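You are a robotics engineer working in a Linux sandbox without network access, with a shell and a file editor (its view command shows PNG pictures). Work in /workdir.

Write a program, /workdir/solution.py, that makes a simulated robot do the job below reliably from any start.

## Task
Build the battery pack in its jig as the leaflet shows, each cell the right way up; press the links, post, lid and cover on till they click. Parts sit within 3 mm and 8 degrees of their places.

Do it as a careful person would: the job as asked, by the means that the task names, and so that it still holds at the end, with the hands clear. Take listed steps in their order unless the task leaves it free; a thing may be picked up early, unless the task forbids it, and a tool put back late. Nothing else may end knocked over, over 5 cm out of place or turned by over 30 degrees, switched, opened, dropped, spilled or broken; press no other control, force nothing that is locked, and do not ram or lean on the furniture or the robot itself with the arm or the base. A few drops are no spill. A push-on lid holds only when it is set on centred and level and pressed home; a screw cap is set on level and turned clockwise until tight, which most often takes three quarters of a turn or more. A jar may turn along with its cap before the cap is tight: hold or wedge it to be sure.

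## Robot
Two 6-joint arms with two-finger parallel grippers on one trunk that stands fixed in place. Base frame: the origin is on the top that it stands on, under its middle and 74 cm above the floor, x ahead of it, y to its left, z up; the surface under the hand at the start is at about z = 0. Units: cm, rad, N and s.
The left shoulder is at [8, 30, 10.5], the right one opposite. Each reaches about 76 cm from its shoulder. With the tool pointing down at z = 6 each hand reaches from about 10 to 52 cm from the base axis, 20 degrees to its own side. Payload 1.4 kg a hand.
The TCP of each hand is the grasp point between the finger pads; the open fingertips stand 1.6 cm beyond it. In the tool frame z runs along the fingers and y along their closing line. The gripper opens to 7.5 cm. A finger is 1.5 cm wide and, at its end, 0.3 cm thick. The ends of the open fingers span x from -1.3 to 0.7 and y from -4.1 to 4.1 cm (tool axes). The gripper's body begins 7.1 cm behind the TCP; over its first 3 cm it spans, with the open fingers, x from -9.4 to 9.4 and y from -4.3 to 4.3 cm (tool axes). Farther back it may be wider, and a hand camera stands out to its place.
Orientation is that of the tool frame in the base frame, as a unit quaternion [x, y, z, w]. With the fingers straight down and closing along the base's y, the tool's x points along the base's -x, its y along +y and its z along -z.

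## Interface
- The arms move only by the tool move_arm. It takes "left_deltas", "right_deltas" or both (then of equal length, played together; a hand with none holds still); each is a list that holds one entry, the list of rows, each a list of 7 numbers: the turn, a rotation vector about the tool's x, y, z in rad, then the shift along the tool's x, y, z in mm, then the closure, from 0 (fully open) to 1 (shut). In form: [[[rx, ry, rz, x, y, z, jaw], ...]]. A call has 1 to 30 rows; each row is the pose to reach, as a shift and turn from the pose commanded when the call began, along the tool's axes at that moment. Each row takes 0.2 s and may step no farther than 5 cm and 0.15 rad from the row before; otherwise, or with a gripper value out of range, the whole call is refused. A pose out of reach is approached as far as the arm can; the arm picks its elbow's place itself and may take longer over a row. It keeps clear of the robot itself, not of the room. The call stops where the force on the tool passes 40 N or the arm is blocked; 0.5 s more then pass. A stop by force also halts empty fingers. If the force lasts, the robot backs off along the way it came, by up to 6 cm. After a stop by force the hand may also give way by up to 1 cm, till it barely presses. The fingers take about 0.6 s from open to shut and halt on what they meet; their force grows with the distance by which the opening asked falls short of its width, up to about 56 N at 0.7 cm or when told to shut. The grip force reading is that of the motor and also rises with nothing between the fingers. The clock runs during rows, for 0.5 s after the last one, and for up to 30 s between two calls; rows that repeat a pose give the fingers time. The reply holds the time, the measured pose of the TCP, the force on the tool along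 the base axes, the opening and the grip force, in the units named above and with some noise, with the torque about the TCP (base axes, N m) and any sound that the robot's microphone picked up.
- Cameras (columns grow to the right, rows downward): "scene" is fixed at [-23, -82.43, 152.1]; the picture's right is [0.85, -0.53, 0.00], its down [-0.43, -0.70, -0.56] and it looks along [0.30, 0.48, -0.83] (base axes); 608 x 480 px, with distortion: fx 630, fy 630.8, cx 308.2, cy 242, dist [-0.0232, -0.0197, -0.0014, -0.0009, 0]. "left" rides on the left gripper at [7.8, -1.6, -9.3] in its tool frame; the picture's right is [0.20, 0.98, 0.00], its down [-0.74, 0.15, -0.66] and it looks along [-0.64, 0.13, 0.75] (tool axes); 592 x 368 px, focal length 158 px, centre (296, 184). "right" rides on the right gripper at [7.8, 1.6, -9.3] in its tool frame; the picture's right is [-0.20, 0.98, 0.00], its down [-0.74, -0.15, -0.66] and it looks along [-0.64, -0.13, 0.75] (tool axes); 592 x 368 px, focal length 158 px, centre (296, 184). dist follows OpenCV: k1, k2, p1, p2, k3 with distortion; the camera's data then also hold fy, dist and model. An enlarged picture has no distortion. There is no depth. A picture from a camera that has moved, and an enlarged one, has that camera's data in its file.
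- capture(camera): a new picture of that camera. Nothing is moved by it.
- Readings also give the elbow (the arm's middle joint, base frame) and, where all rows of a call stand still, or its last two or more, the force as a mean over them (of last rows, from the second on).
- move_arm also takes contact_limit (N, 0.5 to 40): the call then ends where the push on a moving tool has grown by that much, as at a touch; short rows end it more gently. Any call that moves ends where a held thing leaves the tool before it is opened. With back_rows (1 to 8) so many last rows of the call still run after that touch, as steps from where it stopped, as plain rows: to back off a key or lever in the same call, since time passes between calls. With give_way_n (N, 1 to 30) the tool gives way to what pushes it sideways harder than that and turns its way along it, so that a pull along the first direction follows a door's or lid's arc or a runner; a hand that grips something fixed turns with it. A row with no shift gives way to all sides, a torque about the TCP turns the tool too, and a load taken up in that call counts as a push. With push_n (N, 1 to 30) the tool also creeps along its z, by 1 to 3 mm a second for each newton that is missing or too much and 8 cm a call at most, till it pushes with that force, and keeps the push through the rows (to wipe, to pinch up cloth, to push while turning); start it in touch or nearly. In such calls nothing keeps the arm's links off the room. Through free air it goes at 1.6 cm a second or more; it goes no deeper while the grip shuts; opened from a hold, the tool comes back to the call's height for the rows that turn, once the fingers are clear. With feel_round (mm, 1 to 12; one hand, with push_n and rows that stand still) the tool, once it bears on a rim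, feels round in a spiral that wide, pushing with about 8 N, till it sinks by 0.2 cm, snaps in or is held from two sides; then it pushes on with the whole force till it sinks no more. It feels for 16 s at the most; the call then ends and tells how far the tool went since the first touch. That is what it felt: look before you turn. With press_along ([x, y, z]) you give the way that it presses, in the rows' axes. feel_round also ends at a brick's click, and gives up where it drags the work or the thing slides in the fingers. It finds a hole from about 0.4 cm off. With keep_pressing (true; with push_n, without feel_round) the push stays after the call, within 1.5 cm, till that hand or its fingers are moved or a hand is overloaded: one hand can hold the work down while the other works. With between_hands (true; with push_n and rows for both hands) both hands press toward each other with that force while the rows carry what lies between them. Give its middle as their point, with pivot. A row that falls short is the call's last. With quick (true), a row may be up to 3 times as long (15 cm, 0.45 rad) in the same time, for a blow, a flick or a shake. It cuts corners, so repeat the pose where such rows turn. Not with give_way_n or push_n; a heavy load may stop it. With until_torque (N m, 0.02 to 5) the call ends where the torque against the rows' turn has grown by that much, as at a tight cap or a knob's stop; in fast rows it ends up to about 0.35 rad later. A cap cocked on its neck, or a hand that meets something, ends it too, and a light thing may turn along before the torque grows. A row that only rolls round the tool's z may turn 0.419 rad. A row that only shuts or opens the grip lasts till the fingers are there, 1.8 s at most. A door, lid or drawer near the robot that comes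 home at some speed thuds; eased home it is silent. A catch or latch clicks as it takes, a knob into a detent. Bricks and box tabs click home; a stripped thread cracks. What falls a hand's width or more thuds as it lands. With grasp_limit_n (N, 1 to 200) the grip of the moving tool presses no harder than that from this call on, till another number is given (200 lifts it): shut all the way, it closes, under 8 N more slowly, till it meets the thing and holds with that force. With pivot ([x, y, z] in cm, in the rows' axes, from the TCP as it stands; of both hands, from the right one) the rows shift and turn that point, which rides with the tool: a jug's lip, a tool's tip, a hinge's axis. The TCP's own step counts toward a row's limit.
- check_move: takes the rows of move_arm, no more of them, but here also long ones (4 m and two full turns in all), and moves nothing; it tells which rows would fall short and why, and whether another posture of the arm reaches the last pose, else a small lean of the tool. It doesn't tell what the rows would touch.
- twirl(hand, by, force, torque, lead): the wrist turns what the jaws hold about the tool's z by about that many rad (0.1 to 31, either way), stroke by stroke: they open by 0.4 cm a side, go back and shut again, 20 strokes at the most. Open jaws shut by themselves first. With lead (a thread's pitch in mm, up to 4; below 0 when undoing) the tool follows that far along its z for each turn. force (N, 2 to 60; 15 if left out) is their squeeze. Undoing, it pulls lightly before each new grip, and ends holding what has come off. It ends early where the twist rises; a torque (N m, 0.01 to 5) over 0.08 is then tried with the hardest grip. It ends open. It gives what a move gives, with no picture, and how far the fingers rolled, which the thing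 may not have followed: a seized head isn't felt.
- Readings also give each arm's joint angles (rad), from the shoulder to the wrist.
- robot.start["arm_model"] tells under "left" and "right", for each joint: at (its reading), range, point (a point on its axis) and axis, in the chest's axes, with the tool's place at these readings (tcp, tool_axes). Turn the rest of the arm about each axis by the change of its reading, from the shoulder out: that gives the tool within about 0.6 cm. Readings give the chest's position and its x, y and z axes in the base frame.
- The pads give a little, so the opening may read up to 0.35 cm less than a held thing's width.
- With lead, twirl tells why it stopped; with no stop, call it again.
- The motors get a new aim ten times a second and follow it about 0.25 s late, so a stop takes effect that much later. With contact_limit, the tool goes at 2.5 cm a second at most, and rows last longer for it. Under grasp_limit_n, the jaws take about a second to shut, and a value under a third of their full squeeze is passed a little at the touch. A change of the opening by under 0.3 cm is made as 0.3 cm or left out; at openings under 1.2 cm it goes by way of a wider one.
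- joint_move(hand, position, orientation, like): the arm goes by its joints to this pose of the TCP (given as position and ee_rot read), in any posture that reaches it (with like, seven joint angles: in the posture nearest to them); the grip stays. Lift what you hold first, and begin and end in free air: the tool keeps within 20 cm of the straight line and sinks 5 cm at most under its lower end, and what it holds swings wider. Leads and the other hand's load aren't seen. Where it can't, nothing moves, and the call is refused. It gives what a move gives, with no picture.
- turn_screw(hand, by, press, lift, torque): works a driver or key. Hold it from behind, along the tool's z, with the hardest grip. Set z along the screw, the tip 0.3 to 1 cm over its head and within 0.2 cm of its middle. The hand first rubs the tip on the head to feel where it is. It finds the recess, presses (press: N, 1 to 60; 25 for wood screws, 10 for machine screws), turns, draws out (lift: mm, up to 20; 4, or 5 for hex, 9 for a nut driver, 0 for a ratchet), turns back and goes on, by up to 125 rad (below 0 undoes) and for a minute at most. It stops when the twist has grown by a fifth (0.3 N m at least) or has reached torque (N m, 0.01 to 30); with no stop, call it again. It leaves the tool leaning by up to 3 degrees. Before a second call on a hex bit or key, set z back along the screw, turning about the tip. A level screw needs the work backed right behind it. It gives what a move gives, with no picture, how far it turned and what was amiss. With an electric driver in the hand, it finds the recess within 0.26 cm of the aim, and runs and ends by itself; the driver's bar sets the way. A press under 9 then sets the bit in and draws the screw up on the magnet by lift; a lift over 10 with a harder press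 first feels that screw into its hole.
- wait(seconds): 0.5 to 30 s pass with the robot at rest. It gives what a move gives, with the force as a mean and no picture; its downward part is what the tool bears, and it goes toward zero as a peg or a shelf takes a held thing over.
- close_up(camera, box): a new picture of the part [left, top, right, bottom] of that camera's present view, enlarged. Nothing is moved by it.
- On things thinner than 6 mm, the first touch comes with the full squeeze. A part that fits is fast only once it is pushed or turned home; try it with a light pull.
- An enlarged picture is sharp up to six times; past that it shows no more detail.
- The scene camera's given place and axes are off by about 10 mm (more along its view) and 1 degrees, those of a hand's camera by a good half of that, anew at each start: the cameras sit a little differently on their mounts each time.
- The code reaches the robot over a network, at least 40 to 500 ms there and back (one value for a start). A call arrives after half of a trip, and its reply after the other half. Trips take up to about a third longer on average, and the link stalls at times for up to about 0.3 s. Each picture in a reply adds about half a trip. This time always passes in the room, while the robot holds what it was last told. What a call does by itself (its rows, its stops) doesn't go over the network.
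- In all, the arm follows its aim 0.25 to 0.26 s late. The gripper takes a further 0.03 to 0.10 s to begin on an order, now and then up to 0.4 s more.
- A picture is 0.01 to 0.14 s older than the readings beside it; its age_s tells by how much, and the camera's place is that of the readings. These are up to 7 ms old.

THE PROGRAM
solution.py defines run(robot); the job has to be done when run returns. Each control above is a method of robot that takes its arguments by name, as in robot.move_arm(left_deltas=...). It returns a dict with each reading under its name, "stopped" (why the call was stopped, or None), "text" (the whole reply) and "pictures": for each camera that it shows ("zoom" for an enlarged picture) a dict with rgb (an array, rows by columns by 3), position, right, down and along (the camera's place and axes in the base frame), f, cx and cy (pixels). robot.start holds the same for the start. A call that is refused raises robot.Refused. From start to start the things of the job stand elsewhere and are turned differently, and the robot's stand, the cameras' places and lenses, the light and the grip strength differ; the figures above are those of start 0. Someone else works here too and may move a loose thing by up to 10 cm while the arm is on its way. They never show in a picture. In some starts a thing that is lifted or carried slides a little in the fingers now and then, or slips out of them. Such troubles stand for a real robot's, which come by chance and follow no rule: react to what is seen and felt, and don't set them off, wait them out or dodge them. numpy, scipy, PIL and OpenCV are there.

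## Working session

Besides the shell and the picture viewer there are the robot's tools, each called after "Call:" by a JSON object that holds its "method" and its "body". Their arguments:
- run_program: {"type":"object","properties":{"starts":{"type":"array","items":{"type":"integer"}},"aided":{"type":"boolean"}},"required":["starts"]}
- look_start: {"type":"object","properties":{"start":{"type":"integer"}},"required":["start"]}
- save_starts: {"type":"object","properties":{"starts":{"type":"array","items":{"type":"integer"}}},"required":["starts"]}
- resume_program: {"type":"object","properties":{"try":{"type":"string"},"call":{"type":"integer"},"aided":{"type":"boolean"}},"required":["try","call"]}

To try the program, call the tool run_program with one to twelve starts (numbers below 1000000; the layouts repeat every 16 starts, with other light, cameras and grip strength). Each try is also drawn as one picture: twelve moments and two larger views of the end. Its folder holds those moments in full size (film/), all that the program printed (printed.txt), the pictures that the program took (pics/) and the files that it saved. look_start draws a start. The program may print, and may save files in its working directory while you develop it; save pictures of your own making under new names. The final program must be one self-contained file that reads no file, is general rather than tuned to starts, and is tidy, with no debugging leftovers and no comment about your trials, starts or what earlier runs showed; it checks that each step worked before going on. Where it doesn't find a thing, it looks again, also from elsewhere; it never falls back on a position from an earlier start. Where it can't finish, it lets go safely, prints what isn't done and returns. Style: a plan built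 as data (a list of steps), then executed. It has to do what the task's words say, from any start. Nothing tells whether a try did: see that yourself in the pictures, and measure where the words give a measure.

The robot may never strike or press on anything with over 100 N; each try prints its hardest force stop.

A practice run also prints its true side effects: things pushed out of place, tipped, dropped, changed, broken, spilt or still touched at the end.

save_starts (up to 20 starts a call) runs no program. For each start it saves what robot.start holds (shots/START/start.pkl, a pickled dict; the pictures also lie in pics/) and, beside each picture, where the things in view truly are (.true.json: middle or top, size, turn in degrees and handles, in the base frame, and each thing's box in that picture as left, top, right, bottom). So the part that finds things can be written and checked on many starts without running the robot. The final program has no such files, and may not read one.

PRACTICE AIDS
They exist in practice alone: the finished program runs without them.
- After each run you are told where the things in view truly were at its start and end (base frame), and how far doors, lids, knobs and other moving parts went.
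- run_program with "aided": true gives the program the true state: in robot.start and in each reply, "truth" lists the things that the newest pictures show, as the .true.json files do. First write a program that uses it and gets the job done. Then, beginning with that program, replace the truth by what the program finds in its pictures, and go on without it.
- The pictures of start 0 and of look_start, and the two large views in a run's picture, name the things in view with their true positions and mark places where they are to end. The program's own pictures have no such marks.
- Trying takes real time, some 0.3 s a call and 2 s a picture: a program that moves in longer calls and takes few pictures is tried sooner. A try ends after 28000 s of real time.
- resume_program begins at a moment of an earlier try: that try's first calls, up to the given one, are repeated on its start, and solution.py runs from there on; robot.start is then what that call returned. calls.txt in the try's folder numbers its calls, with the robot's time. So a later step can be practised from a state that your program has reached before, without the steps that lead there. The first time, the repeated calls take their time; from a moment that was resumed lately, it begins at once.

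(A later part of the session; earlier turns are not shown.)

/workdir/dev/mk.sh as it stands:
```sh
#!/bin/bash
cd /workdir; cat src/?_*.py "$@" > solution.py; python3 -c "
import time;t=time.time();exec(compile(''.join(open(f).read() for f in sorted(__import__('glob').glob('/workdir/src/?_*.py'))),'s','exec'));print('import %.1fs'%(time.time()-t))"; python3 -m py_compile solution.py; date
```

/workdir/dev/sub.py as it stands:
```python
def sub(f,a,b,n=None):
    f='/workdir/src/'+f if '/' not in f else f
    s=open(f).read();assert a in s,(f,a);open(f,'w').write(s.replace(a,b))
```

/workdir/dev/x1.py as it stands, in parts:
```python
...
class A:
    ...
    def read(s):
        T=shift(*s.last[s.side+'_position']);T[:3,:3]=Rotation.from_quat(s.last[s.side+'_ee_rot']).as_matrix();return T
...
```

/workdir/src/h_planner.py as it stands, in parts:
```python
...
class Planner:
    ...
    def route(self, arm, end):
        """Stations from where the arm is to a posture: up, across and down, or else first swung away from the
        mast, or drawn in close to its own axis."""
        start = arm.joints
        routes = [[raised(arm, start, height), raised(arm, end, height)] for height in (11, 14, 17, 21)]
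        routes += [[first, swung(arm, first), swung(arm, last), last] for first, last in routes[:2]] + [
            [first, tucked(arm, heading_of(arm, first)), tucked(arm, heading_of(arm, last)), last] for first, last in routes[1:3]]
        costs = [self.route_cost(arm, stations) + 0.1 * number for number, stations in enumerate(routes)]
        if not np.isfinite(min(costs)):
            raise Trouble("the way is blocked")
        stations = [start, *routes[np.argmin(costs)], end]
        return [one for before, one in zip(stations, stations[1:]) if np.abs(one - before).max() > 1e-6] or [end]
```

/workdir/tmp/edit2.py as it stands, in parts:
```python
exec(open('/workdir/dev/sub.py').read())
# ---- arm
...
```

```bash
cd /workdir && cat src/f_sight.py
```

```text
# ---------------------------------------------------------------- finding and measuring

VIEW = np.array([592, 368])
POCKET_FLOOR = 0.3
# How a fallen thing may be tilted out of a rest, and how high its lowest point may lie.
TILTS = np.r_[[EYE], spin(X, [-0.4, 0.4]), spin(Y, [-0.4, 0.4])]
PERCHES = np.array([0.3, 1.5, 4.0])


@dataclass
class Sighting:
    """One fit of a thing to a picture, what the filter needs to learn from it, and the guess that it began with."""
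    pose: np.ndarray
    edges: float
    paint: float
    evidence: tuple
    guess: np.ndarray
    askew: bool

    @property
    def merit(self):
        return self.edges + 0.5 * self.paint - 0.08 * self.askew

    @property
    def good(self):
        return self.edges > 0.62 and self.paint > -0.1 and self.merit > 0.85


def best_of(sightings):
    return max(sightings, key=lambda sighting: sighting.merit, default=None)


def alike(kind, first, second, turn=0.3, way=0.8):
    steps = offset(first @ kind.twins, second)
    return bool(((length(steps[:, :3]) < turn) & (length(steps[:, 3:]) < way)).any())


class Sight:
    """What is known about the bench, and the ways of looking that keep it up to date."""

    def __init__(self, robot):
        self.robot = robot
        self.arms = [Arm(robot, side) for side in SIDES]
        self.things = [Thing(kind) for kind in KINDS for _ in range(kind.count)]
        self.belief = Belief(self.arms, self.things)
        self.at_work = False

    def all(self, kind):
        return [thing for thing in self.things if thing.kind is kind]

    def one(self, kind):
        return self.all(kind)[0]

    def known(self):
        return [thing for thing in self.things if thing.pose is not None]

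    def missing(self, kind):
        return [thing for thing in self.all(kind) if thing.pose is None]

    def placed(self, arm, things):
        back = inverse(arm.eye())
        return [(thing.shape, back @ thing.place()) for thing in things]

    def others(self, arm, thing):
        return self.placed(arm, [other for other in self.known() if other is not thing])

    def picture(self, arm, around=None, bare=False):
        """A picture of the arm's camera, enlarged around some points of the table if they are given."""
        self.belief.forget_play(arm)
        if around is None:
            data = self.robot.capture(camera=arm.side)["pictures"][arm.side]
        else:
            points = carry(inverse(arm.eye()), around)
            pixels = np.clip(158.1 * points[:, :2] / np.maximum(points[:, 2:], 2) + VIEW / 2, 0, VIEW)
            half = VIEW / 2 * np.clip(((np.ptp(pixels, axis=0) + 12) / VIEW).max() * 1.1, 1 / 6, 1)
            middle = np.clip((pixels.min(0) + pixels.max(0)) / 2, half, VIEW - half)
            frame = [int(round(edge)) for edge in (*(middle - half), *(middle + half))]
            data = self.robot.close_up(camera=arm.side, box=frame)["pictures"]["zoom"]
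        picture = Picture(data, arm.balance, arm.table)
        if not bare:
            solids = finger_solids(arm.gap, -6.9) + [GRIPPER_BODY]
            picture.covered = picture.mask([(solids, inverse(arm.mount()))], 1 + picture.focal / 200)
        return picture

    def close_picture(self, arm, thing, margin):
        corners = carry(thing.place(), thing.shape.corners)
        return self.picture(arm, (corners[:, None] + margin * grid([-1, 1], [-1, 1], [0])).reshape(-1, 3))

    def calibrate(self, arm):
        """Learns the camera's colours from the grey gripper and the table, and its place from the fingers."""
        arm.open_to(FULL_GAP)
        tint = tints(self.robot.capture(camera=arm.side)["pictures"][arm.side]["rgb"])
        grey, table = (np.median(part.reshape(-1, 3), 0) for part in (tint[320:360, 270:320], tint[:150]))
        arm.balance, arm.table = np.r_[grey[:2], table[2]], (table - grey)[:2]
        fingers = Thing(Kind("fingers", Shape(*finger_solids(arm.gap))))
        fingers.pose, fingers.holder = EYE, arm
        picture = self.picture(arm, carry(arm.place(), grid([0], [-6, 6], [2.5, -2])), bare=True)
        sighting = best_of(self.measure(arm, picture, fingers, []) for _ in range(3))
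        if sighting.edges < 0.7:
            raise Trouble(f"the {arm.side} camera does not show its fingers clearly")
        self.belief.learn(*sighting.evidence)

    def measure(self, arm, picture, thing, others=None, hint=None):
        """Fits a thing to a picture, from a hint, from where it is expected, or from where its paint matches."""
        shape, sightings = thing.shape, []
        others = self.others(arm, thing) if others is None else others
        expected, slopes, spread = self.belief.expect(arm, thing)
        chosen = picture.unhidden(shape, expected, shape.spots, others, itself=False)
        for attempt in range(3):
            start = expected if hint is None else hint
            if attempt != (hint is None and picture.blur(shape, expected, spread) > 3):
                start = picture.climb(shape, expected[None], np.linalg.cholesky(spread)[None], chosen)[0][0]
            pose, information, edges = picture.fit(shape, start, expected, spread, others)
            match, whole = picture.paint_match(shape, pose, picture.unhidden(shape, pose, shape.spots, others))
            step = offset(expected, pose)
            likely = step @ np.linalg.solve(spread, step) < 45
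            sightings.append(Sighting(pose, edges * likely, match / max(whole, 1), (slopes, spread, step, information),
                                      thing.pose, thing.askew))
            best = best_of(sightings)
            if best.edges > 0.8 or (attempt and best.paint < 0):
                break
        return best

    def look(self, arm, thing, picture=None, edges=1.0):
        """Measures a thing that should be about where it is thought to be; tells whether it is.
        Of a thing that is sure to be there, that share of its edges will do, whatever its paint."""
        if picture is None:
            picture = self.close_picture(arm, thing, np.sqrt(np.trace(self.belief.expect(arm, thing)[2][3:, 3:])))
        sighting = self.measure(arm, picture, thing)
        seen = sighting.good or sighting.edges > edges
        if seen:
            self.belief.learn(*sighting.evidence)
        return seen

    def refit(self, arm, thing, pose, doubts):
        """Measures a thing that is sure to be near a pose, allowing it more and more likely turns and shifts."""
        thing.pose, tried = pose, []
        picture = self.close_picture(arm, thing, 0.7)
        for number, (turns, shifts) in enumerate(doubts):
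            self.unsure(thing, pose, turns, shifts)
            sighting = self.measure(arm, picture, thing)
            tried.append((sighting.merit - 0.06 * number, number, sighting))
            if sighting.good or sighting.edges > 0.7:
                break
        _, number, sighting = max(tried)
        self.unsure(thing, pose, *doubts[number])
        if sighting.edges > 0.45:
            self.belief.learn(*sighting.evidence)
        return sighting

    def in_view(self, arm, picture, thing):
        """The share of the thing's near side that the picture can show, and how well its paint matches there."""
        shape, pose = thing.shape, inverse(arm.eye()) @ thing.place()
        spots = carry(pose, shape.spots)
        front = (spots * (shape.normals @ pose[:3, :3].T)).sum(1) < 0
        pixels = picture.project(spots)
        shown = front & picture.inside(pixels) & ~picture.covered[picture.index(pixels)] & (spots[:, 2] > 1)
        shown[shown] = picture.unhidden(shape, pose, shape.spots[shown], self.others(arm, thing), itself=False)
        match, whole = picture.paint_match(shape, pose, shown)
        return shown.sum() / front.sum(), match / max(whole, 1)

    def tied(self, arm):
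        """Whether the arm knows where it stands among the things found so far."""
        return min((np.trace(self.belief.expect(arm, thing)[2][3:, 3:]) for thing in self.known()), default=0) < 0.7

    def pockets(self, kind):
        """The floors of the pockets in which such things can stand."""
        floors = [np.zeros((0, 3))]
        for wanted, owner, places in ((CELL, RACK, POCKETS), (CELL, BASE, HOLES), (SENSOR, STAND, [(0, 0)])):
            holder = self.one(owner)
            if kind is wanted and holder.pose is not None and not holder.loose:
                floors.append(carry(holder.place(), np.array([[x, y, POCKET_FLOOR] for x, y in places])))
        return np.concatenate(floors)

    def buried(self, kind, pose):
        """Whether a thing at this pose would reach into the table or, outside of pockets, into a known thing."""
        spots = carry(pose, kind.shape.spots)
        inside = spots[:, Z] < -0.4
        for other in self.known():
            own = carry(inverse(other.place()), spots)
            inside |= np.any([solid.contains(own, -0.25) for solid in other.shape.solids], 0)
        beside = (length(spots[:, None, :2] - self.pockets(kind)[:, :2]) > 1.5).all(1)
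        return (inside & beside).mean() > 0.03

    def guesses(self, arm, picture, kind, starts, turns, shifts):
        """The likeliest poses near these for a thing not yet known, going by paint alone. Its likely turns
        are about the table's axes; its likely shifts are the columns of a matrix."""
        eye, shape, some = arm.eye(), kind.shape, slice(None, None, 2)
        starts = starts[np.argsort(-picture.paint_match(shape, inverse(eye) @ starts, some)[0])[:36]]
        steps, back = np.zeros((len(starts), 6, 6)), np.swapaxes(starts[:, :3, :3], 1, 2)
        steps[:, :3, :3], steps[:, 3:, 3:] = back * turns, back @ shifts
        steps[:, 3:, :3] = np.cross(shape.middle, steps[:, :3, :3], axisb=1, axisc=1)
        poses, matches = picture.climb(shape, inverse(eye) @ starts, steps, some, 24, 7)
        shares = matches / np.maximum(picture.paint_match(shape, poses, some)[1], 1)
        found = []
        for index in np.argsort(-shares * np.abs(matches) ** 0.5):
            pose = eye @ poses[index]
            if shares[index] > 0.1 and len(found) < 3 and not any(alike(kind, pose, other) for other in found):
                found += [] if self.taken(arm, kind, pose) or self.buried(kind, pose) else [pose]
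        return found

    def resting_guesses(self, arm, picture, kind, spot):
        """Guesses for a thing that stands in a pocket or rests on the table."""
        pockets = [pocket for pocket in self.pockets(kind) if length(pocket[:2] - spot[:2]) < 1.5]
        if pockets:
            starts, slack = shift(*pockets[0]) @ kind.rests[:-1], 0.15
        else:
            starts, slack = shift(*spot[:2]) @ kind.lies, 0.5 + 0.1 * kind.shape.radius
        return self.guesses(arm, picture, kind, starts, (0, 0, 0.25), np.diag([slack, slack, 0]))

    def askew_guesses(self, arm, picture, kind, spot):
        """Guesses for a thing that lies tilted or raised somewhere on the line of sight to a spot."""
        eye = arm.eye()[:3, 3]
        sight, slack = unit(spot - eye), 0.3 + 0.1 * kind.shape.radius
        tilted = (TILTS[:, None] @ kind.lies).reshape(-1, 4, 4)
        tilted[:, :3, 3] -= carry(tilted, kind.shape.middle[None])[:, 0]
        heights = PERCHES[:, None] - carry(tilted, kind.shape.corners)[..., Z].min(1)
        starts = shift(*(eye + sight * (heights.T[..., None] - eye[Z]) / sight[Z]).T) @ tilted
        picture = picture.without([(shape.solids, pose) for shape, pose in self.placed(arm, self.known()) if shape is kind.shape])
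        shifts = slack * np.eye(3) + (1 - slack / 2) * np.outer(sight, sight)
        return self.guesses(arm, picture, kind, starts.reshape(-1, 4, 4), (0.22,) * 3, shifts)

    def taken(self, arm, kind, pose):
        """Whether a known thing could be the one that the arm sees at this pose."""
        for other in self.known():
            if other.kind is kind:
                away = carry(inverse(other.place()) @ pose, kind.shape.middle[None])[0] - kind.shape.middle
                if away @ np.linalg.solve(self.belief.expect(arm, other)[2][3:, 3:] + 0.25 * np.eye(3), away) < 10:
                    return True
        return False

    def unsure(self, thing, pose, turns, shifts):
        """Gives a thing a pose, with likely errors along its holder's axes."""
        spread = doubt(pose, turns, shifts)
        if thing.kind.round:
            spread[Z] = spread[:, Z] = 0
        thing.pose = pose
        self.belief.restart(thing, spread)

    def lay(self, thing, pose, askew=False):
        """Takes a thing to be loose, and about at this pose. A round one that lies askew is rolled till its y is level."""
        thing.holder, thing.askew = None, askew
        if askew:
            roll = math.atan2(pose[Z, Y], pose[Z, X]) * thing.kind.round
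            self.unsure(thing, pose @ spin(Z, roll), (0.12,) * 3, (0.5,) * 3)
        else:
            self.unsure(thing, pose, (0.004, 0.004, 0.12), (0.5, 0.5, 0.03))

    def try_out(self, arm, picture, thing, guess, askew, hint=None):
        """Measures a missing thing as if it were known to be about at this pose."""
        self.lay(thing, guess, askew)
        sighting = self.measure(arm, picture, thing, hint=hint)
        sighting.edges *= self.in_view(arm, picture, thing)[0] > 0.45
        thing.pose = None
        if askew and self.buried(thing.kind, arm.eye() @ sighting.pose):
            sighting.edges = 0
        return sighting

    def identify(self, arm, picture, thing, spot, anyhow, hunch=None):
        """Tries to make out a missing thing about a spot, if need be lying anyhow; tells whether it did.
        A thing whose ends differ has to fit clearly better one way round than the other."""
        kind = thing.kind
        tried = [] if hunch is None else [self.try_out(arm, picture, thing, hunch, thing.askew)]
        for guess in self.resting_guesses(arm, picture, kind, spot):
            if not any(alike(kind, guess, one.guess) and not one.askew for one in tried):
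                tried.append(self.try_out(arm, picture, thing, guess, False))
        if anyhow and not any(one.merit > 1.1 for one in tried):
            for guess in self.askew_guesses(arm, picture, kind, spot):
                rough = self.try_out(arm, picture, thing, guess, True)
                tried += [rough, self.try_out(arm, picture, thing, arm.eye() @ rough.pose, True)]
        best = best_of(one for one in tried if one.good)
        if best and len(kind.twins) == 1 and (hunch is None or not alike(kind, hunch, best.guess)):
            turned = self.try_out(arm, picture, thing, best.guess @ spin(Z, PI), best.askew, best.pose @ spin(Z, PI))
            best = best_of([best, turned]) if abs(best.merit - turned.merit) > 0.05 else None
        if best and best.good and not self.taken(arm, kind, arm.eye() @ best.pose):
            self.lay(thing, best.guess, best.askew)
            self.belief.learn(*best.evidence)
        return thing.pose is not None

    def blobs(self, arm, picture, kind, paints):
        """Points on the table for each patch of these paints that could be such a thing and that
        no known thing explains, nearest first."""
        plain_paint = kind.paint in ("steel", "black", "metal")
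        alike_things = [thing for thing in self.known() if plain_paint or set(paints) & set(thing.shape.paints)]
        grow = 1 + picture.focal / 100
        explained = picture.mask([(shape.solids, pose) for shape, pose in self.placed(arm, alike_things)], grow)
        ground = (picture.off_table < 3) | (picture.score("wood") > 0) | picture.mask(
            [(shape.solids, pose) for shape, pose in self.placed(arm, self.known())], grow)
        mask = np.uint8(np.any([picture.score(paint) > 0 for paint in paints], 0) & ~explained & ~picture.covered)
        count, labels, stats, _ = cv2.connectedComponentsWithStats(cv2.morphologyEx(mask, cv2.MORPH_CLOSE, disc(1)))
        eye, found = arm.eye(), []
        for label in np.flatnonzero(stats[1:, cv2.CC_STAT_AREA] > picture.focal ** 2 / 2500) + 1:
            patch = np.uint8(labels == label)
            rays = picture.rays(np.argwhere(patch)[:, ::-1]) @ eye[:3, :3].T
            if (unit(rays)[:, Z] > -0.3).any():
                continue
            depths = (kind.shape.middle[Z] * 1.3 - eye[Z, 3]) / rays[:, Z]
            points = eye[:3, 3] + rays * depths[:, None]
            size = ((depths / picture.focal) ** 2 / length(rays)).sum() / (kind.shape.spot_area * len(kind.shape.spots))
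            rim = (cv2.dilate(patch, disc(grow + 3)) > cv2.dilate(patch, disc(grow))) & ~picture.covered
            on_table = ground[rim].sum() / max(rim.sum(), 1)
            if 0.05 < size < (2 if kind is CELL else 0.7) and on_table > 0.35 and length(points.mean(0) - eye[:3, 3]) < 56:
                found.append(points)
        return sorted(found, key=lambda points: length(points.mean(0) - eye[:3, 3]))

    def find_all(self, arm, picture, kind):
        """Makes out the missing things of a kind that a close picture shows."""
        eye = arm.eye()
        for pocket in sorted(self.pockets(kind), key=lambda point: length(point - eye[:3, 3])):
            shown = picture.inside(picture.project(carry(inverse(eye), pocket + kind.shape.corners))).all()
            if shown and self.missing(kind) and not self.taken(arm, kind, shift(*pocket)):
                self.identify(arm, picture, self.missing(kind)[0], pocket, False)
        lookalikes = kind is SENSOR and any(self.missing(other) for other in (STAND, LINK, CELL))
        for points in self.blobs(arm, picture, kind, kind.clues):
            in_pocket = length(self.pockets(kind)[:, :2] - points.mean(0)[:2]).min(initial=9) < 2
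            if self.missing(kind) and not lookalikes and (self.at_work or not in_pocket):
                self.identify(arm, picture, self.missing(kind)[0], points.mean(0), self.at_work)

    def discover(self, arm, picture):
        """Takes a close look at whatever in a whole picture could be a missing thing."""
        for kind in KINDS:
            spots = []
            for _ in range(6):
                blobs = self.blobs(arm, picture, kind, kind.clues) if self.missing(kind) else []
                blobs = [points for points in blobs if all(length(points.mean(0) - spot) > 2 for spot in spots)]
                if not blobs:
                    break
                spots.append(blobs[0].mean(0))
                margin = grid([-1, 1], [-1, 1], [-1, 1]) * (1.2 + 0.1 * kind.shape.radius)
                close = self.picture(arm, (blobs[0][:, None] + margin).reshape(-1, 3))
                for wanted in (kind, CELL, SENSOR)[:3 if kind in (RACK, STAND) else 1]:
                    self.find_all(arm, close, wanted)
```

```bash
cd /workdir && python3 - <<'E'
exec(open('dev/sub.py').read())
sub('src/h_planner.py','for first, last in routes[:2]] + [\n','for first, last in routes] + [\n')
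E
time python3 tmp/f3.py runs/029_start67 runs/027_start51 2>&1 | cut -c1-260 | tail -50
```

```text
start67 16s baseintot:L20>20 | heatsenso:R6>6 | terminalp:L0>(17,-3)0 R30>60 | lid:R10>10 | contactco:L30*>30*
start51 16s baseintot:L20>20 | heatsenso:R6>6 | terminalp:L0>(17,-3)0 R30>60 | lid:R10>10 | contactco:L30*>30*
real	0m33.677s
user	0m31.536s
sys	0m2.341s
```

```bash
cd /workdir && cat dev/hooks.py; cat dev/plan1.py; cat dev/common.py
```

```text
# ================================================================ development only
import pickle, time, os
np.set_printoptions(precision=2, suppress=True, linewidth=220)
_out = open('out.txt', 'w'); _count = itertools.count(); os.makedirs('dbg', exist_ok=True); DEV = {}; FULL = list(PLAN)
def dbg(*a): print(*a, file=_out, flush=True)
def brief(T): return '(%.2f %.2f %.2f y%.1f t%.1f)' % (*T[:3, 3], math.degrees(math.atan2(T[1, 0], T[0, 0]) if abs(T[2, 2]) > .5 else math.atan2(T[1, 2], T[0, 2])), math.degrees(math.acos(np.clip(T[2, 2], -1, 1))))
_measure = Sight.measure
def measure(self, arm, picture, thing, others=None, hint=None):
    s = _measure(self, arm, picture, thing, others, hint); n = next(_count)
    im = np.ascontiguousarray(picture.rgb[:, :, ::-1]); oth = self.others(arm, thing) if others is None else others
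    exp = s.pose @ inverse(nudge(s.evidence[2]))
    for M, col, sp in ((exp, (0, 255, 255), 12), (s.pose, (255, 0, 255), 4)):
        for u, v in np.rint(picture.project(carry(M, picture.outline(thing.shape, M, oth, sp)[0]))).astype(int): im[v, u:u + 2] = col
    text = '%d %s %s e%.2f p%.2f' % (n, arm.side[0], thing.kind.name, s.edges, s.paint) + ' askew' * thing.askew
    cv2.putText(im, text, (3, 14), 0, .5, (0, 255, 255), 1); cv2.imwrite('dbg/%04d.jpg' % n, im)
    dbg('  M', text, 'OK' if s.good else '--', brief(arm.eye() @ s.pose), 'step', s.evidence[2] * [57.3, 57.3, 57.3, 10, 10, 10])
    return s
Sight.measure = measure
def save(w, name):
    r = w.robot; w.robot = None
    for a in w.arms: a.robot = None
    w.planner()
    st = dict(arms=[{k: v for k, v in a.__dict__.items() if k not in ('held',)} for a in w.arms], spread=w.belief.spread, askew=[t.askew for t in w.things], heights=w.ground.heights,
              things=[(t.pose, None if t.holder is None else ('arm', w.arms.index(t.holder)) if t.holder in w.arms else ('thing', w.things.index(t.holder))) for t in w.things])
    pickle.dump(st, open(name, 'wb')); w.robot = r
    for a in w.arms: a.robot = r
_note = Arm.note
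def note(self, reply):
    _note(self, reply); DEV['reply'] = reply
    if reply.get('truth'): DEV['truth'] = reply['truth']
Arm.note = note
_play = Arm.play
def play(self, rows, **o):
    try: return _play(self, rows, **o)
    finally:
        r = DEV['reply']; P = self.place(); snd = [l for l in r['text'].split('\n') if any(k in l for k in ('sound', 'click', 'thud', 'heard'))]
        dbg('  P %s t%.1f n%d' % (self.side[0], r['t'], len(rows)), P[:3, 3], 'off', (P[:3, 3] - self.place(rows[-1] if DEV.get('want') is None else DEV['want'])[:3, 3]) * 10, 'c' if DEV.pop('want', None) is None else 'w', 'F', np.round(r[self.side + '_ft_force']), 'g%.2f' % self.gap, (r['stopped'] or '')[:150].replace('the force on the tool changed by as much as was asked; the commanded pose now lies on the row', 'TOUCH')[:110], *snd)
Arm.play = play
def traced(cls, name, show):
    f = getattr(cls, name)
    def g(self, *a, **k):
        t = time.process_time()
        try: r = f(self, *a, **k)
        except Trouble as e: dbg('TROUBLE in', name, e); raise
        s = show(self, a, r)
        if s is not None: dbg(name.upper(), s, 'cpu %.1f/%.0f' % (time.process_time() - t, time.process_time()))
        return r
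    setattr(cls, name, g)
traced(Planner, 'next_move', lambda s, a, m: 'NONE' if m is None else '%s %s %s w%.1f tool %s tilt %.0f %s drop %.2f final %s' % (m.arm.side, m.thing.kind.name, brief(m.thing.place()), m.grasp.width, m.tool[:3, 3], math.degrees(math.acos(min(1, -m.tool[2, 2]))), '' if m.target is None else brief(m.target), m.drop, m.final))
traced(Builder, 'view', lambda s, a, r: 'missing ' + ' '.join(t.kind.name for t in s.things if t.pose is None))
traced(Builder, 'inspect', lambda s, a, r: a[2].name)
traced(Builder, 'accomplish', lambda s, a, r: save(s, 'state_%02d.pkl' % [x.name for x in FULL].index(a[0].name)) or a[0].name + ' ' + '=' * 30)
traced(Builder, 'begin', lambda s, a, r: save(s, 'state.pkl') or '')
_lead = Arm.lead
def lead(self, rows, *a, **o):
    DEV['want'] = rows[-1] if len(rows) <= 30 else None
    return _lead(self, rows, *a, **o)
Arm.lead = lead

_truth = open('truth.txt', 'w')
class Spy:
    def __init__(self, r): self.r = r; self.start = r.start; self.Refused = r.Refused
    def __getattr__(self, k):
        f = getattr(self.r, k)
        def g(**a):
            try: rep = f(**a)
            except self.Refused as e: dbg('REFUSED', k, e); raise
            if k != 'move_arm' and rep.get('truth'):
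                print(rep.get('t'), a.get('camera'), '|'.join('%s %s y%s t%s' % (t['name'], t.get('centre'), t.get('yaw'), t.get('tilt')) for t in rep['truth']), file=_truth, flush=True)
            if k == 'move_arm' and (rep['stopped'] and 'as much as' not in rep['stopped'] or 'short' in rep['text']): dbg('TEXT', rep['text'].replace('\n', ' / ')[:1500])
            return rep
        return g
_run = run
def run(robot):
    t = time.time(); _run(Spy(robot)); dbg('END real %.0f cpu %.0f' % (time.time() - t, time.process_time()))
_next = Planner.next_move
def next_move(self, *a):
    m = _next(self, *a)
    if m is None: save(DEV['w'], 'state_hopeless%d.pkl' % DEV['w'].daring)
    return m
Planner.next_move = next_move
_init = Builder.__init__
def init(self, r): _init(self, r); DEV['w'] = self
Builder.__init__ = init
_recover = Builder.recover
def recover(self):
    DEV['nrec'] = DEV.get('nrec', 0) + 1; save(self, 'trouble_%02d.pkl' % DEV['nrec']); dbg('RECOVER', DEV['nrec']); return _recover(self)
Builder.recover = recover

NAMES = {'cell': 'green cell', 'base': 'pack base', 'link': 'cell link', 'sensor': 'heat sensor', 'post': 'post', 'lid': 'lid', 'cover': 'cover', 'jig': 'jig'}
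def true_of(t):
    c = [np.array(x['centre']) for x in DEV.get('truth', []) if NAMES[t.kind.name] in x['name'] and 'centre' in x]
    return min(c, key=lambda p: length(p - t.middle())) if c else None
_guide = Builder.guide_in
def guide_in(self, arm, seat, *a):
    t, b = arm.held, self.one(BASE); T, B = true_of(t), true_of(b)
    if T is not None and B is not None and t is not b:
        e = (t.middle() - b.middle()) - (T - B); R = arm.place()[:3, :3]
        dbg('RELERR', arm.side[0], t.kind.name, 'up' if t.place()[2, 2] > 0 else 'down', 'tool', np.round(10 * e @ R, 1), 'base', np.round(10 * e @ b.place()[:3, :3], 1), 'baseerr', np.round(10 * (b.middle() - B), 1))
    return _guide(self, arm, seat, *a)
Builder.guide_in = guide_in
_ease = Builder.ease_down
def ease_down(arm, seat, goal, enough):
    h = _ease(arm, seat, goal, enough); dbg('EASE %s %.2f %s' % (arm.held.kind.name, h, 'in' if arm.clicked or h <= max(goal, enough) else 'STUCK')); return h
Builder.ease_down = staticmethod(ease_down)
_snote = Spy.__getattr__
def _getattr(self, k):
    g = _snote(self, k)
    def f(**a):
        rep = g(**a)
        if rep.get('truth'): DEV['truth'] = rep['truth']
        return rep
    return f
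Spy.__getattr__ = _getattr
exec(open('/workdir/dev/common.py').read())
ims=[]
for d in sys.argv[1:]:
    w=load(d+'/state.pkl')
    if abs(w.one(SENSOR).pose[2,2])<.5: w.one(SENSOR).pose=w.one(STAND).pose@shift(z=.3)
    pl=w.planner();im=cv2.applyColorMap(np.uint8(np.sqrt(pl.relief.layers[0]/250.)*255),cv2.COLORMAP_TURBO)
    im[np.kron(pl.relief.bare.reshape(EXTENT),np.ones((10,10)))*(pl.relief.layers[2]==0)>0]=(90,90,90)
    ims.append(cv2.resize(im[::-1,::-1],None,fx=.38,fy=.38,interpolation=cv2.INTER_AREA))
    out=[];t0=time.time()
    for a in w.arms: a.aim=tucked(a,PARKED)
    for st in PLAN:
        txt=st.name.replace(' ','')[:9]+':'
        try:
          for k in range(8):
            held=[a.held for a in w.arms if a.held];things=held or [t for t in w.known() if t.kind is st.kind and t.loose]
            for w.daring in range(4):
                pl=w.planner();m=pl.next_move(things,Goal(w.one(st.onto).place()@st.seat,st.drops))
                if m: break
                txt+='?'
            if not m: raise Hopeless('none')
            a=m.arm;tilt=math.degrees(math.acos(min(1,-m.tool[2,2])))
            for o in w.arms:
                if o is not a and np.abs(o.aim-tucked(o,PARKED)).max()>.1: pl.route(o,tucked(o,PARKED));o.aim=tucked(o,PARKED)
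            if not held:
                n=len(pl.route(a,raised(a,a.joints_for(m.tool),m.tool[2,3]+7)));txt+='%s%.0f'%(a.side[0].upper(),tilt)+'*'*(n>3)
                a.held=m.thing;a.width=a.gap=m.grasp.width;m.thing.holder=a;m.thing.pose=inverse(m.grasp.pose);a.aim=a.joints=a.joints_for(shift(z=3)@m.tool)
            else:
                n=len(pl.route(a,a.joints_for(shift(z=(pl.hover(st.kind,m.target)-m.drop) if m.final else 3)@m.tool)));a.held=None;a.aim=a.joints=a.joints_for(shift(z=6)@m.tool)
                if m.final: m.thing.holder=w.one(st.onto);m.thing.pose=st.seat;txt+='>%.0f'%tilt+('d%.1f'%m.drop if m.drop else '')+'*'*(n>3);break
                m.thing.holder=None;m.thing.pose=m.target;txt+='>(%.0f,%.0f)%.0f '%(*m.target[:2,3],tilt)
        except (Trouble,Hopeless) as e:
            txt+=' !!!'+str(e)
            for a in w.arms: a.held=None
            t=things[0];t.holder=w.one(st.onto);t.pose=st.seat
        out.append(txt)
    print(d[-7:],'%.0fs'%(time.time()-t0),' | '.join(o.split(':')[1] if 'cell' in o or '-up' in o or 'link' in o else o for o in out))
tools.montage(ims,'/workdir/tmp/a.png',2)
import sys,pickle,glob,json,time,os
sys.path.insert(0,'/workdir')
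import tools
for _f in sorted(glob.glob('/workdir/src/?_*.py')): exec(compile(open(_f).read(),_f,'exec'))
np.set_printoptions(precision=3,suppress=True,linewidth=200)
def overlay(p,items,k=1,others=()):
    im=cv2.resize(np.ascontiguousarray(p.rgb[:,:,::-1]),None,fx=k,fy=k,interpolation=cv2.INTER_CUBIC)
    for sh,M in items:
        P,_=p.outline(sh,M,others,3)
        for u,v in np.rint((p.project(carry(M,P))+0.5)*k-0.5).astype(int): im[v,u]=(255,0,255);im[v,u+1]=(255,255,255)
    return im
def fitdims(make,par,views,fixed=(),reaches=(5,4,3,3,2.5,2,2,2),sd=.3,quiet=False):
    """views: dicts p,key,arg,pre(optional pose between key pose and object),others ; poses: dict key->[M,M0,sd6]"""
    views,poses=views;par=dict(par);keys=[k for k in par if k not in fixed];p0=np.array([par[k] for k in keys]);nk=len(keys);pk=list(poses)
    for rc in reaches:
        N=nk+6*len(pk);H=np.zeros((N,N));b=np.zeros(N);qs=[];cache={}
        H[:nk,:nk]+=np.eye(nk)/sd**2;b[:nk]+=(np.array([par[k] for k in keys])-p0)/sd**2
        for v in views:
            a=v.get('arg')
            if a not in cache:
                sh=make(par,a);cache[a]=sh,np.array([(make(dict(par,**{k:par[k]+1e-4}),a).edges[:,:6]-sh.edges[:,:6])/1e-4 for k in keys])
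            sh,dE=cache[a];p=v['p'];M=poses[v['key']][0];P,al=p.outline(sh,M,v.get('others',()),3)
            if 'keep' in v: k_=v['keep'](P);P,al=P[k_],al[k_]
            E=sh.edges;D=E[:,3:6]-E[:,:3];t=np.clip(((P[:,None]-E[:,:3])*D).sum(2)/np.maximum((D*D).sum(1),1e-12),0,1)
            e=length(E[:,:3]+t[...,None]*D-P[:,None]).argmin(1);t=t[np.arange(len(P)),e]
            S=carry(M,P);px=p.project(S);n=unit(p.project(carry(M,P+.01*al))-px)[:,::-1]*[1,-1];off,w=p.nearest_edges(px,n,rc);r=-off
            g=p.focal/S[:,2:]*np.c_[n,-(n*S[:,:2]).sum(1)/S[:,2]]@M[:3,:3]
            J=np.c_[((dE[:,e,:3]+t[:,None]*(dE[:,e,3:]-dE[:,e,:3]))*g).sum(2).T,np.cross(P,g),g];sc=max(.8,rc/2.5);W=w/(1+(r/sc)**2)**2/sc**2*.3
            ix=np.r_[np.arange(nk),nk+6*pk.index(v['key'])+np.arange(6)];H[np.ix_(ix,ix)]+=J.T@(J*W[:,None]);b[ix]+=J.T@(W*r);qs.append((w*(np.abs(r)<1)).mean())
        for i,k in enumerate(pk):
            M,M0,s=poses[k];ix=nk+6*i+np.arange(6);H[ix,ix]+=1/np.array(s)**2;b[ix]+=offset(M0,M)/np.array(s)**2
        x=-np.linalg.solve(H,b)
        for k,d in zip(keys,x): par[k]+=d
        for i,k in enumerate(pk): poses[k][0]=poses[k][0]@nudge(x[nk+6*i:nk+6*i+6])
    s=np.sqrt(np.diag(np.linalg.inv(H)))
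    if not quiet: print('q',np.round(np.percentile(qs,[0,10,50,90]),2),', '.join('%s=%.3f(%.0f)'%(k,par[k],1000*e) for k,e in zip(keys,s)))
    return par
def load(name):
    st=pickle.load(open(name,'rb'))
    class R: start=pickle.load(open('/workdir/shots/0/start.pkl','rb'))
    w=Builder(R)
    for a,d in zip(w.arms,st['arms']): a.__dict__.update(d)
    w.belief.spread=st['spread'];w.ground.heights=st['heights']
    for t,(p,h) in zip(w.things,st['things']):
        t.pose=p;t.holder=None if h is None else (w.arms if h[0]=='arm' else w.things)[h[1]]
        if h and h[0]=='arm': t.holder.held=t
    for t,a in zip(w.things,st.get('askew',[])): t.askew=a
    return w
def brief(T): return '(%.2f %.2f %.2f y%.1f t%.1f)' % (*T[:3, 3], math.degrees(math.atan2(T[1, 0], T[0, 0]) if abs(T[2, 2]) > .5 else math.atan2(T[1, 2], T[0, 2])), math.degrees(math.acos(np.clip(T[2, 2], -1, 1))))
import re,functools
@functools.cache
def shots(run):
    """(file, json, side, gap, time) of every picture that the program took"""
    fs=sorted(glob.glob(run+'/pics/*.png'),key=lambda f:int(os.path.basename(f).split('_')[0]))[3:]
    P=[(float(m.group(2)),m.group(1),float(m.group(3))) for m in (re.match(r'  P (.) t([\d.]+).* g([-\d.]+) ',l) for l in open(run+'/out.txt')) if m]
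    ts=[float(l.split()[1]) for l in open(run+'/calls.txt') if 'close_up' in l or 'capture' in l];out=[]
    for f,t in zip(fs,ts):
        last=[g for g in P if g[0]<=t+.05][-1];out.append((f,json.load(open(f[:-3]+'json')),last[1],last[2],t))
    return out
def at(w,run,n):
    """arm and n-th picture of a run; sets the arm's joints and gap"""
    f,d,side,gap,t=shots(run)[n];d=dict(d,rgb=cv2.imread(f)[:,:,::-1].copy())
    cam=np.eye(4);cam[:3,:3]=np.c_[d['right'],d['down'],d['along']];cam[:3,3]=d['position'];cam=squared(cam)
    arm=w.arms[side=='r'];arm.gap=gap;arm.joints=arm.joints_at_look=backward(arm.side,cam@inverse(camera_mount(arm.side)))
    p=Picture(d,arm.balance,arm.table);p.covered=p.mask([(finger_solids(arm.gap,-6.9)+[GRIPPER_BODY],inverse(arm.mount()))],1+p.focal/200);return arm,p
def showing(w,run,point,radius,t0=0,t1=1e9,off=110,big=40):
    ns=[]
    for n,(f,d,side,gap,t) in enumerate(shots(run)):
        if n<2 or not t0<=t<=t1 or 'zoom' not in f: continue
        arm=w.arms[side=='r'];cam=np.eye(4);cam[:3,:3]=np.c_[d['right'],d['down'],d['along']];cam[:3,3]=d['position']
        v=carry(inverse(arm.eye(backward(arm.side,squared(cam)@inverse(camera_mount(arm.side))))),np.array([point],float))[0]
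        if v[2]>5 and abs(v[:2]/v[2]*d['f']+[d['cx'],d['cy']]-[296,184]).max()<off and d['f']*radius/v[2]>big: ns.append(n)
    return ns
```

```bash
cd /workdir && dev/mk.sh dev/hooks.py
```

```text
import 1.0s
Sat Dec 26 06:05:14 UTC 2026
```

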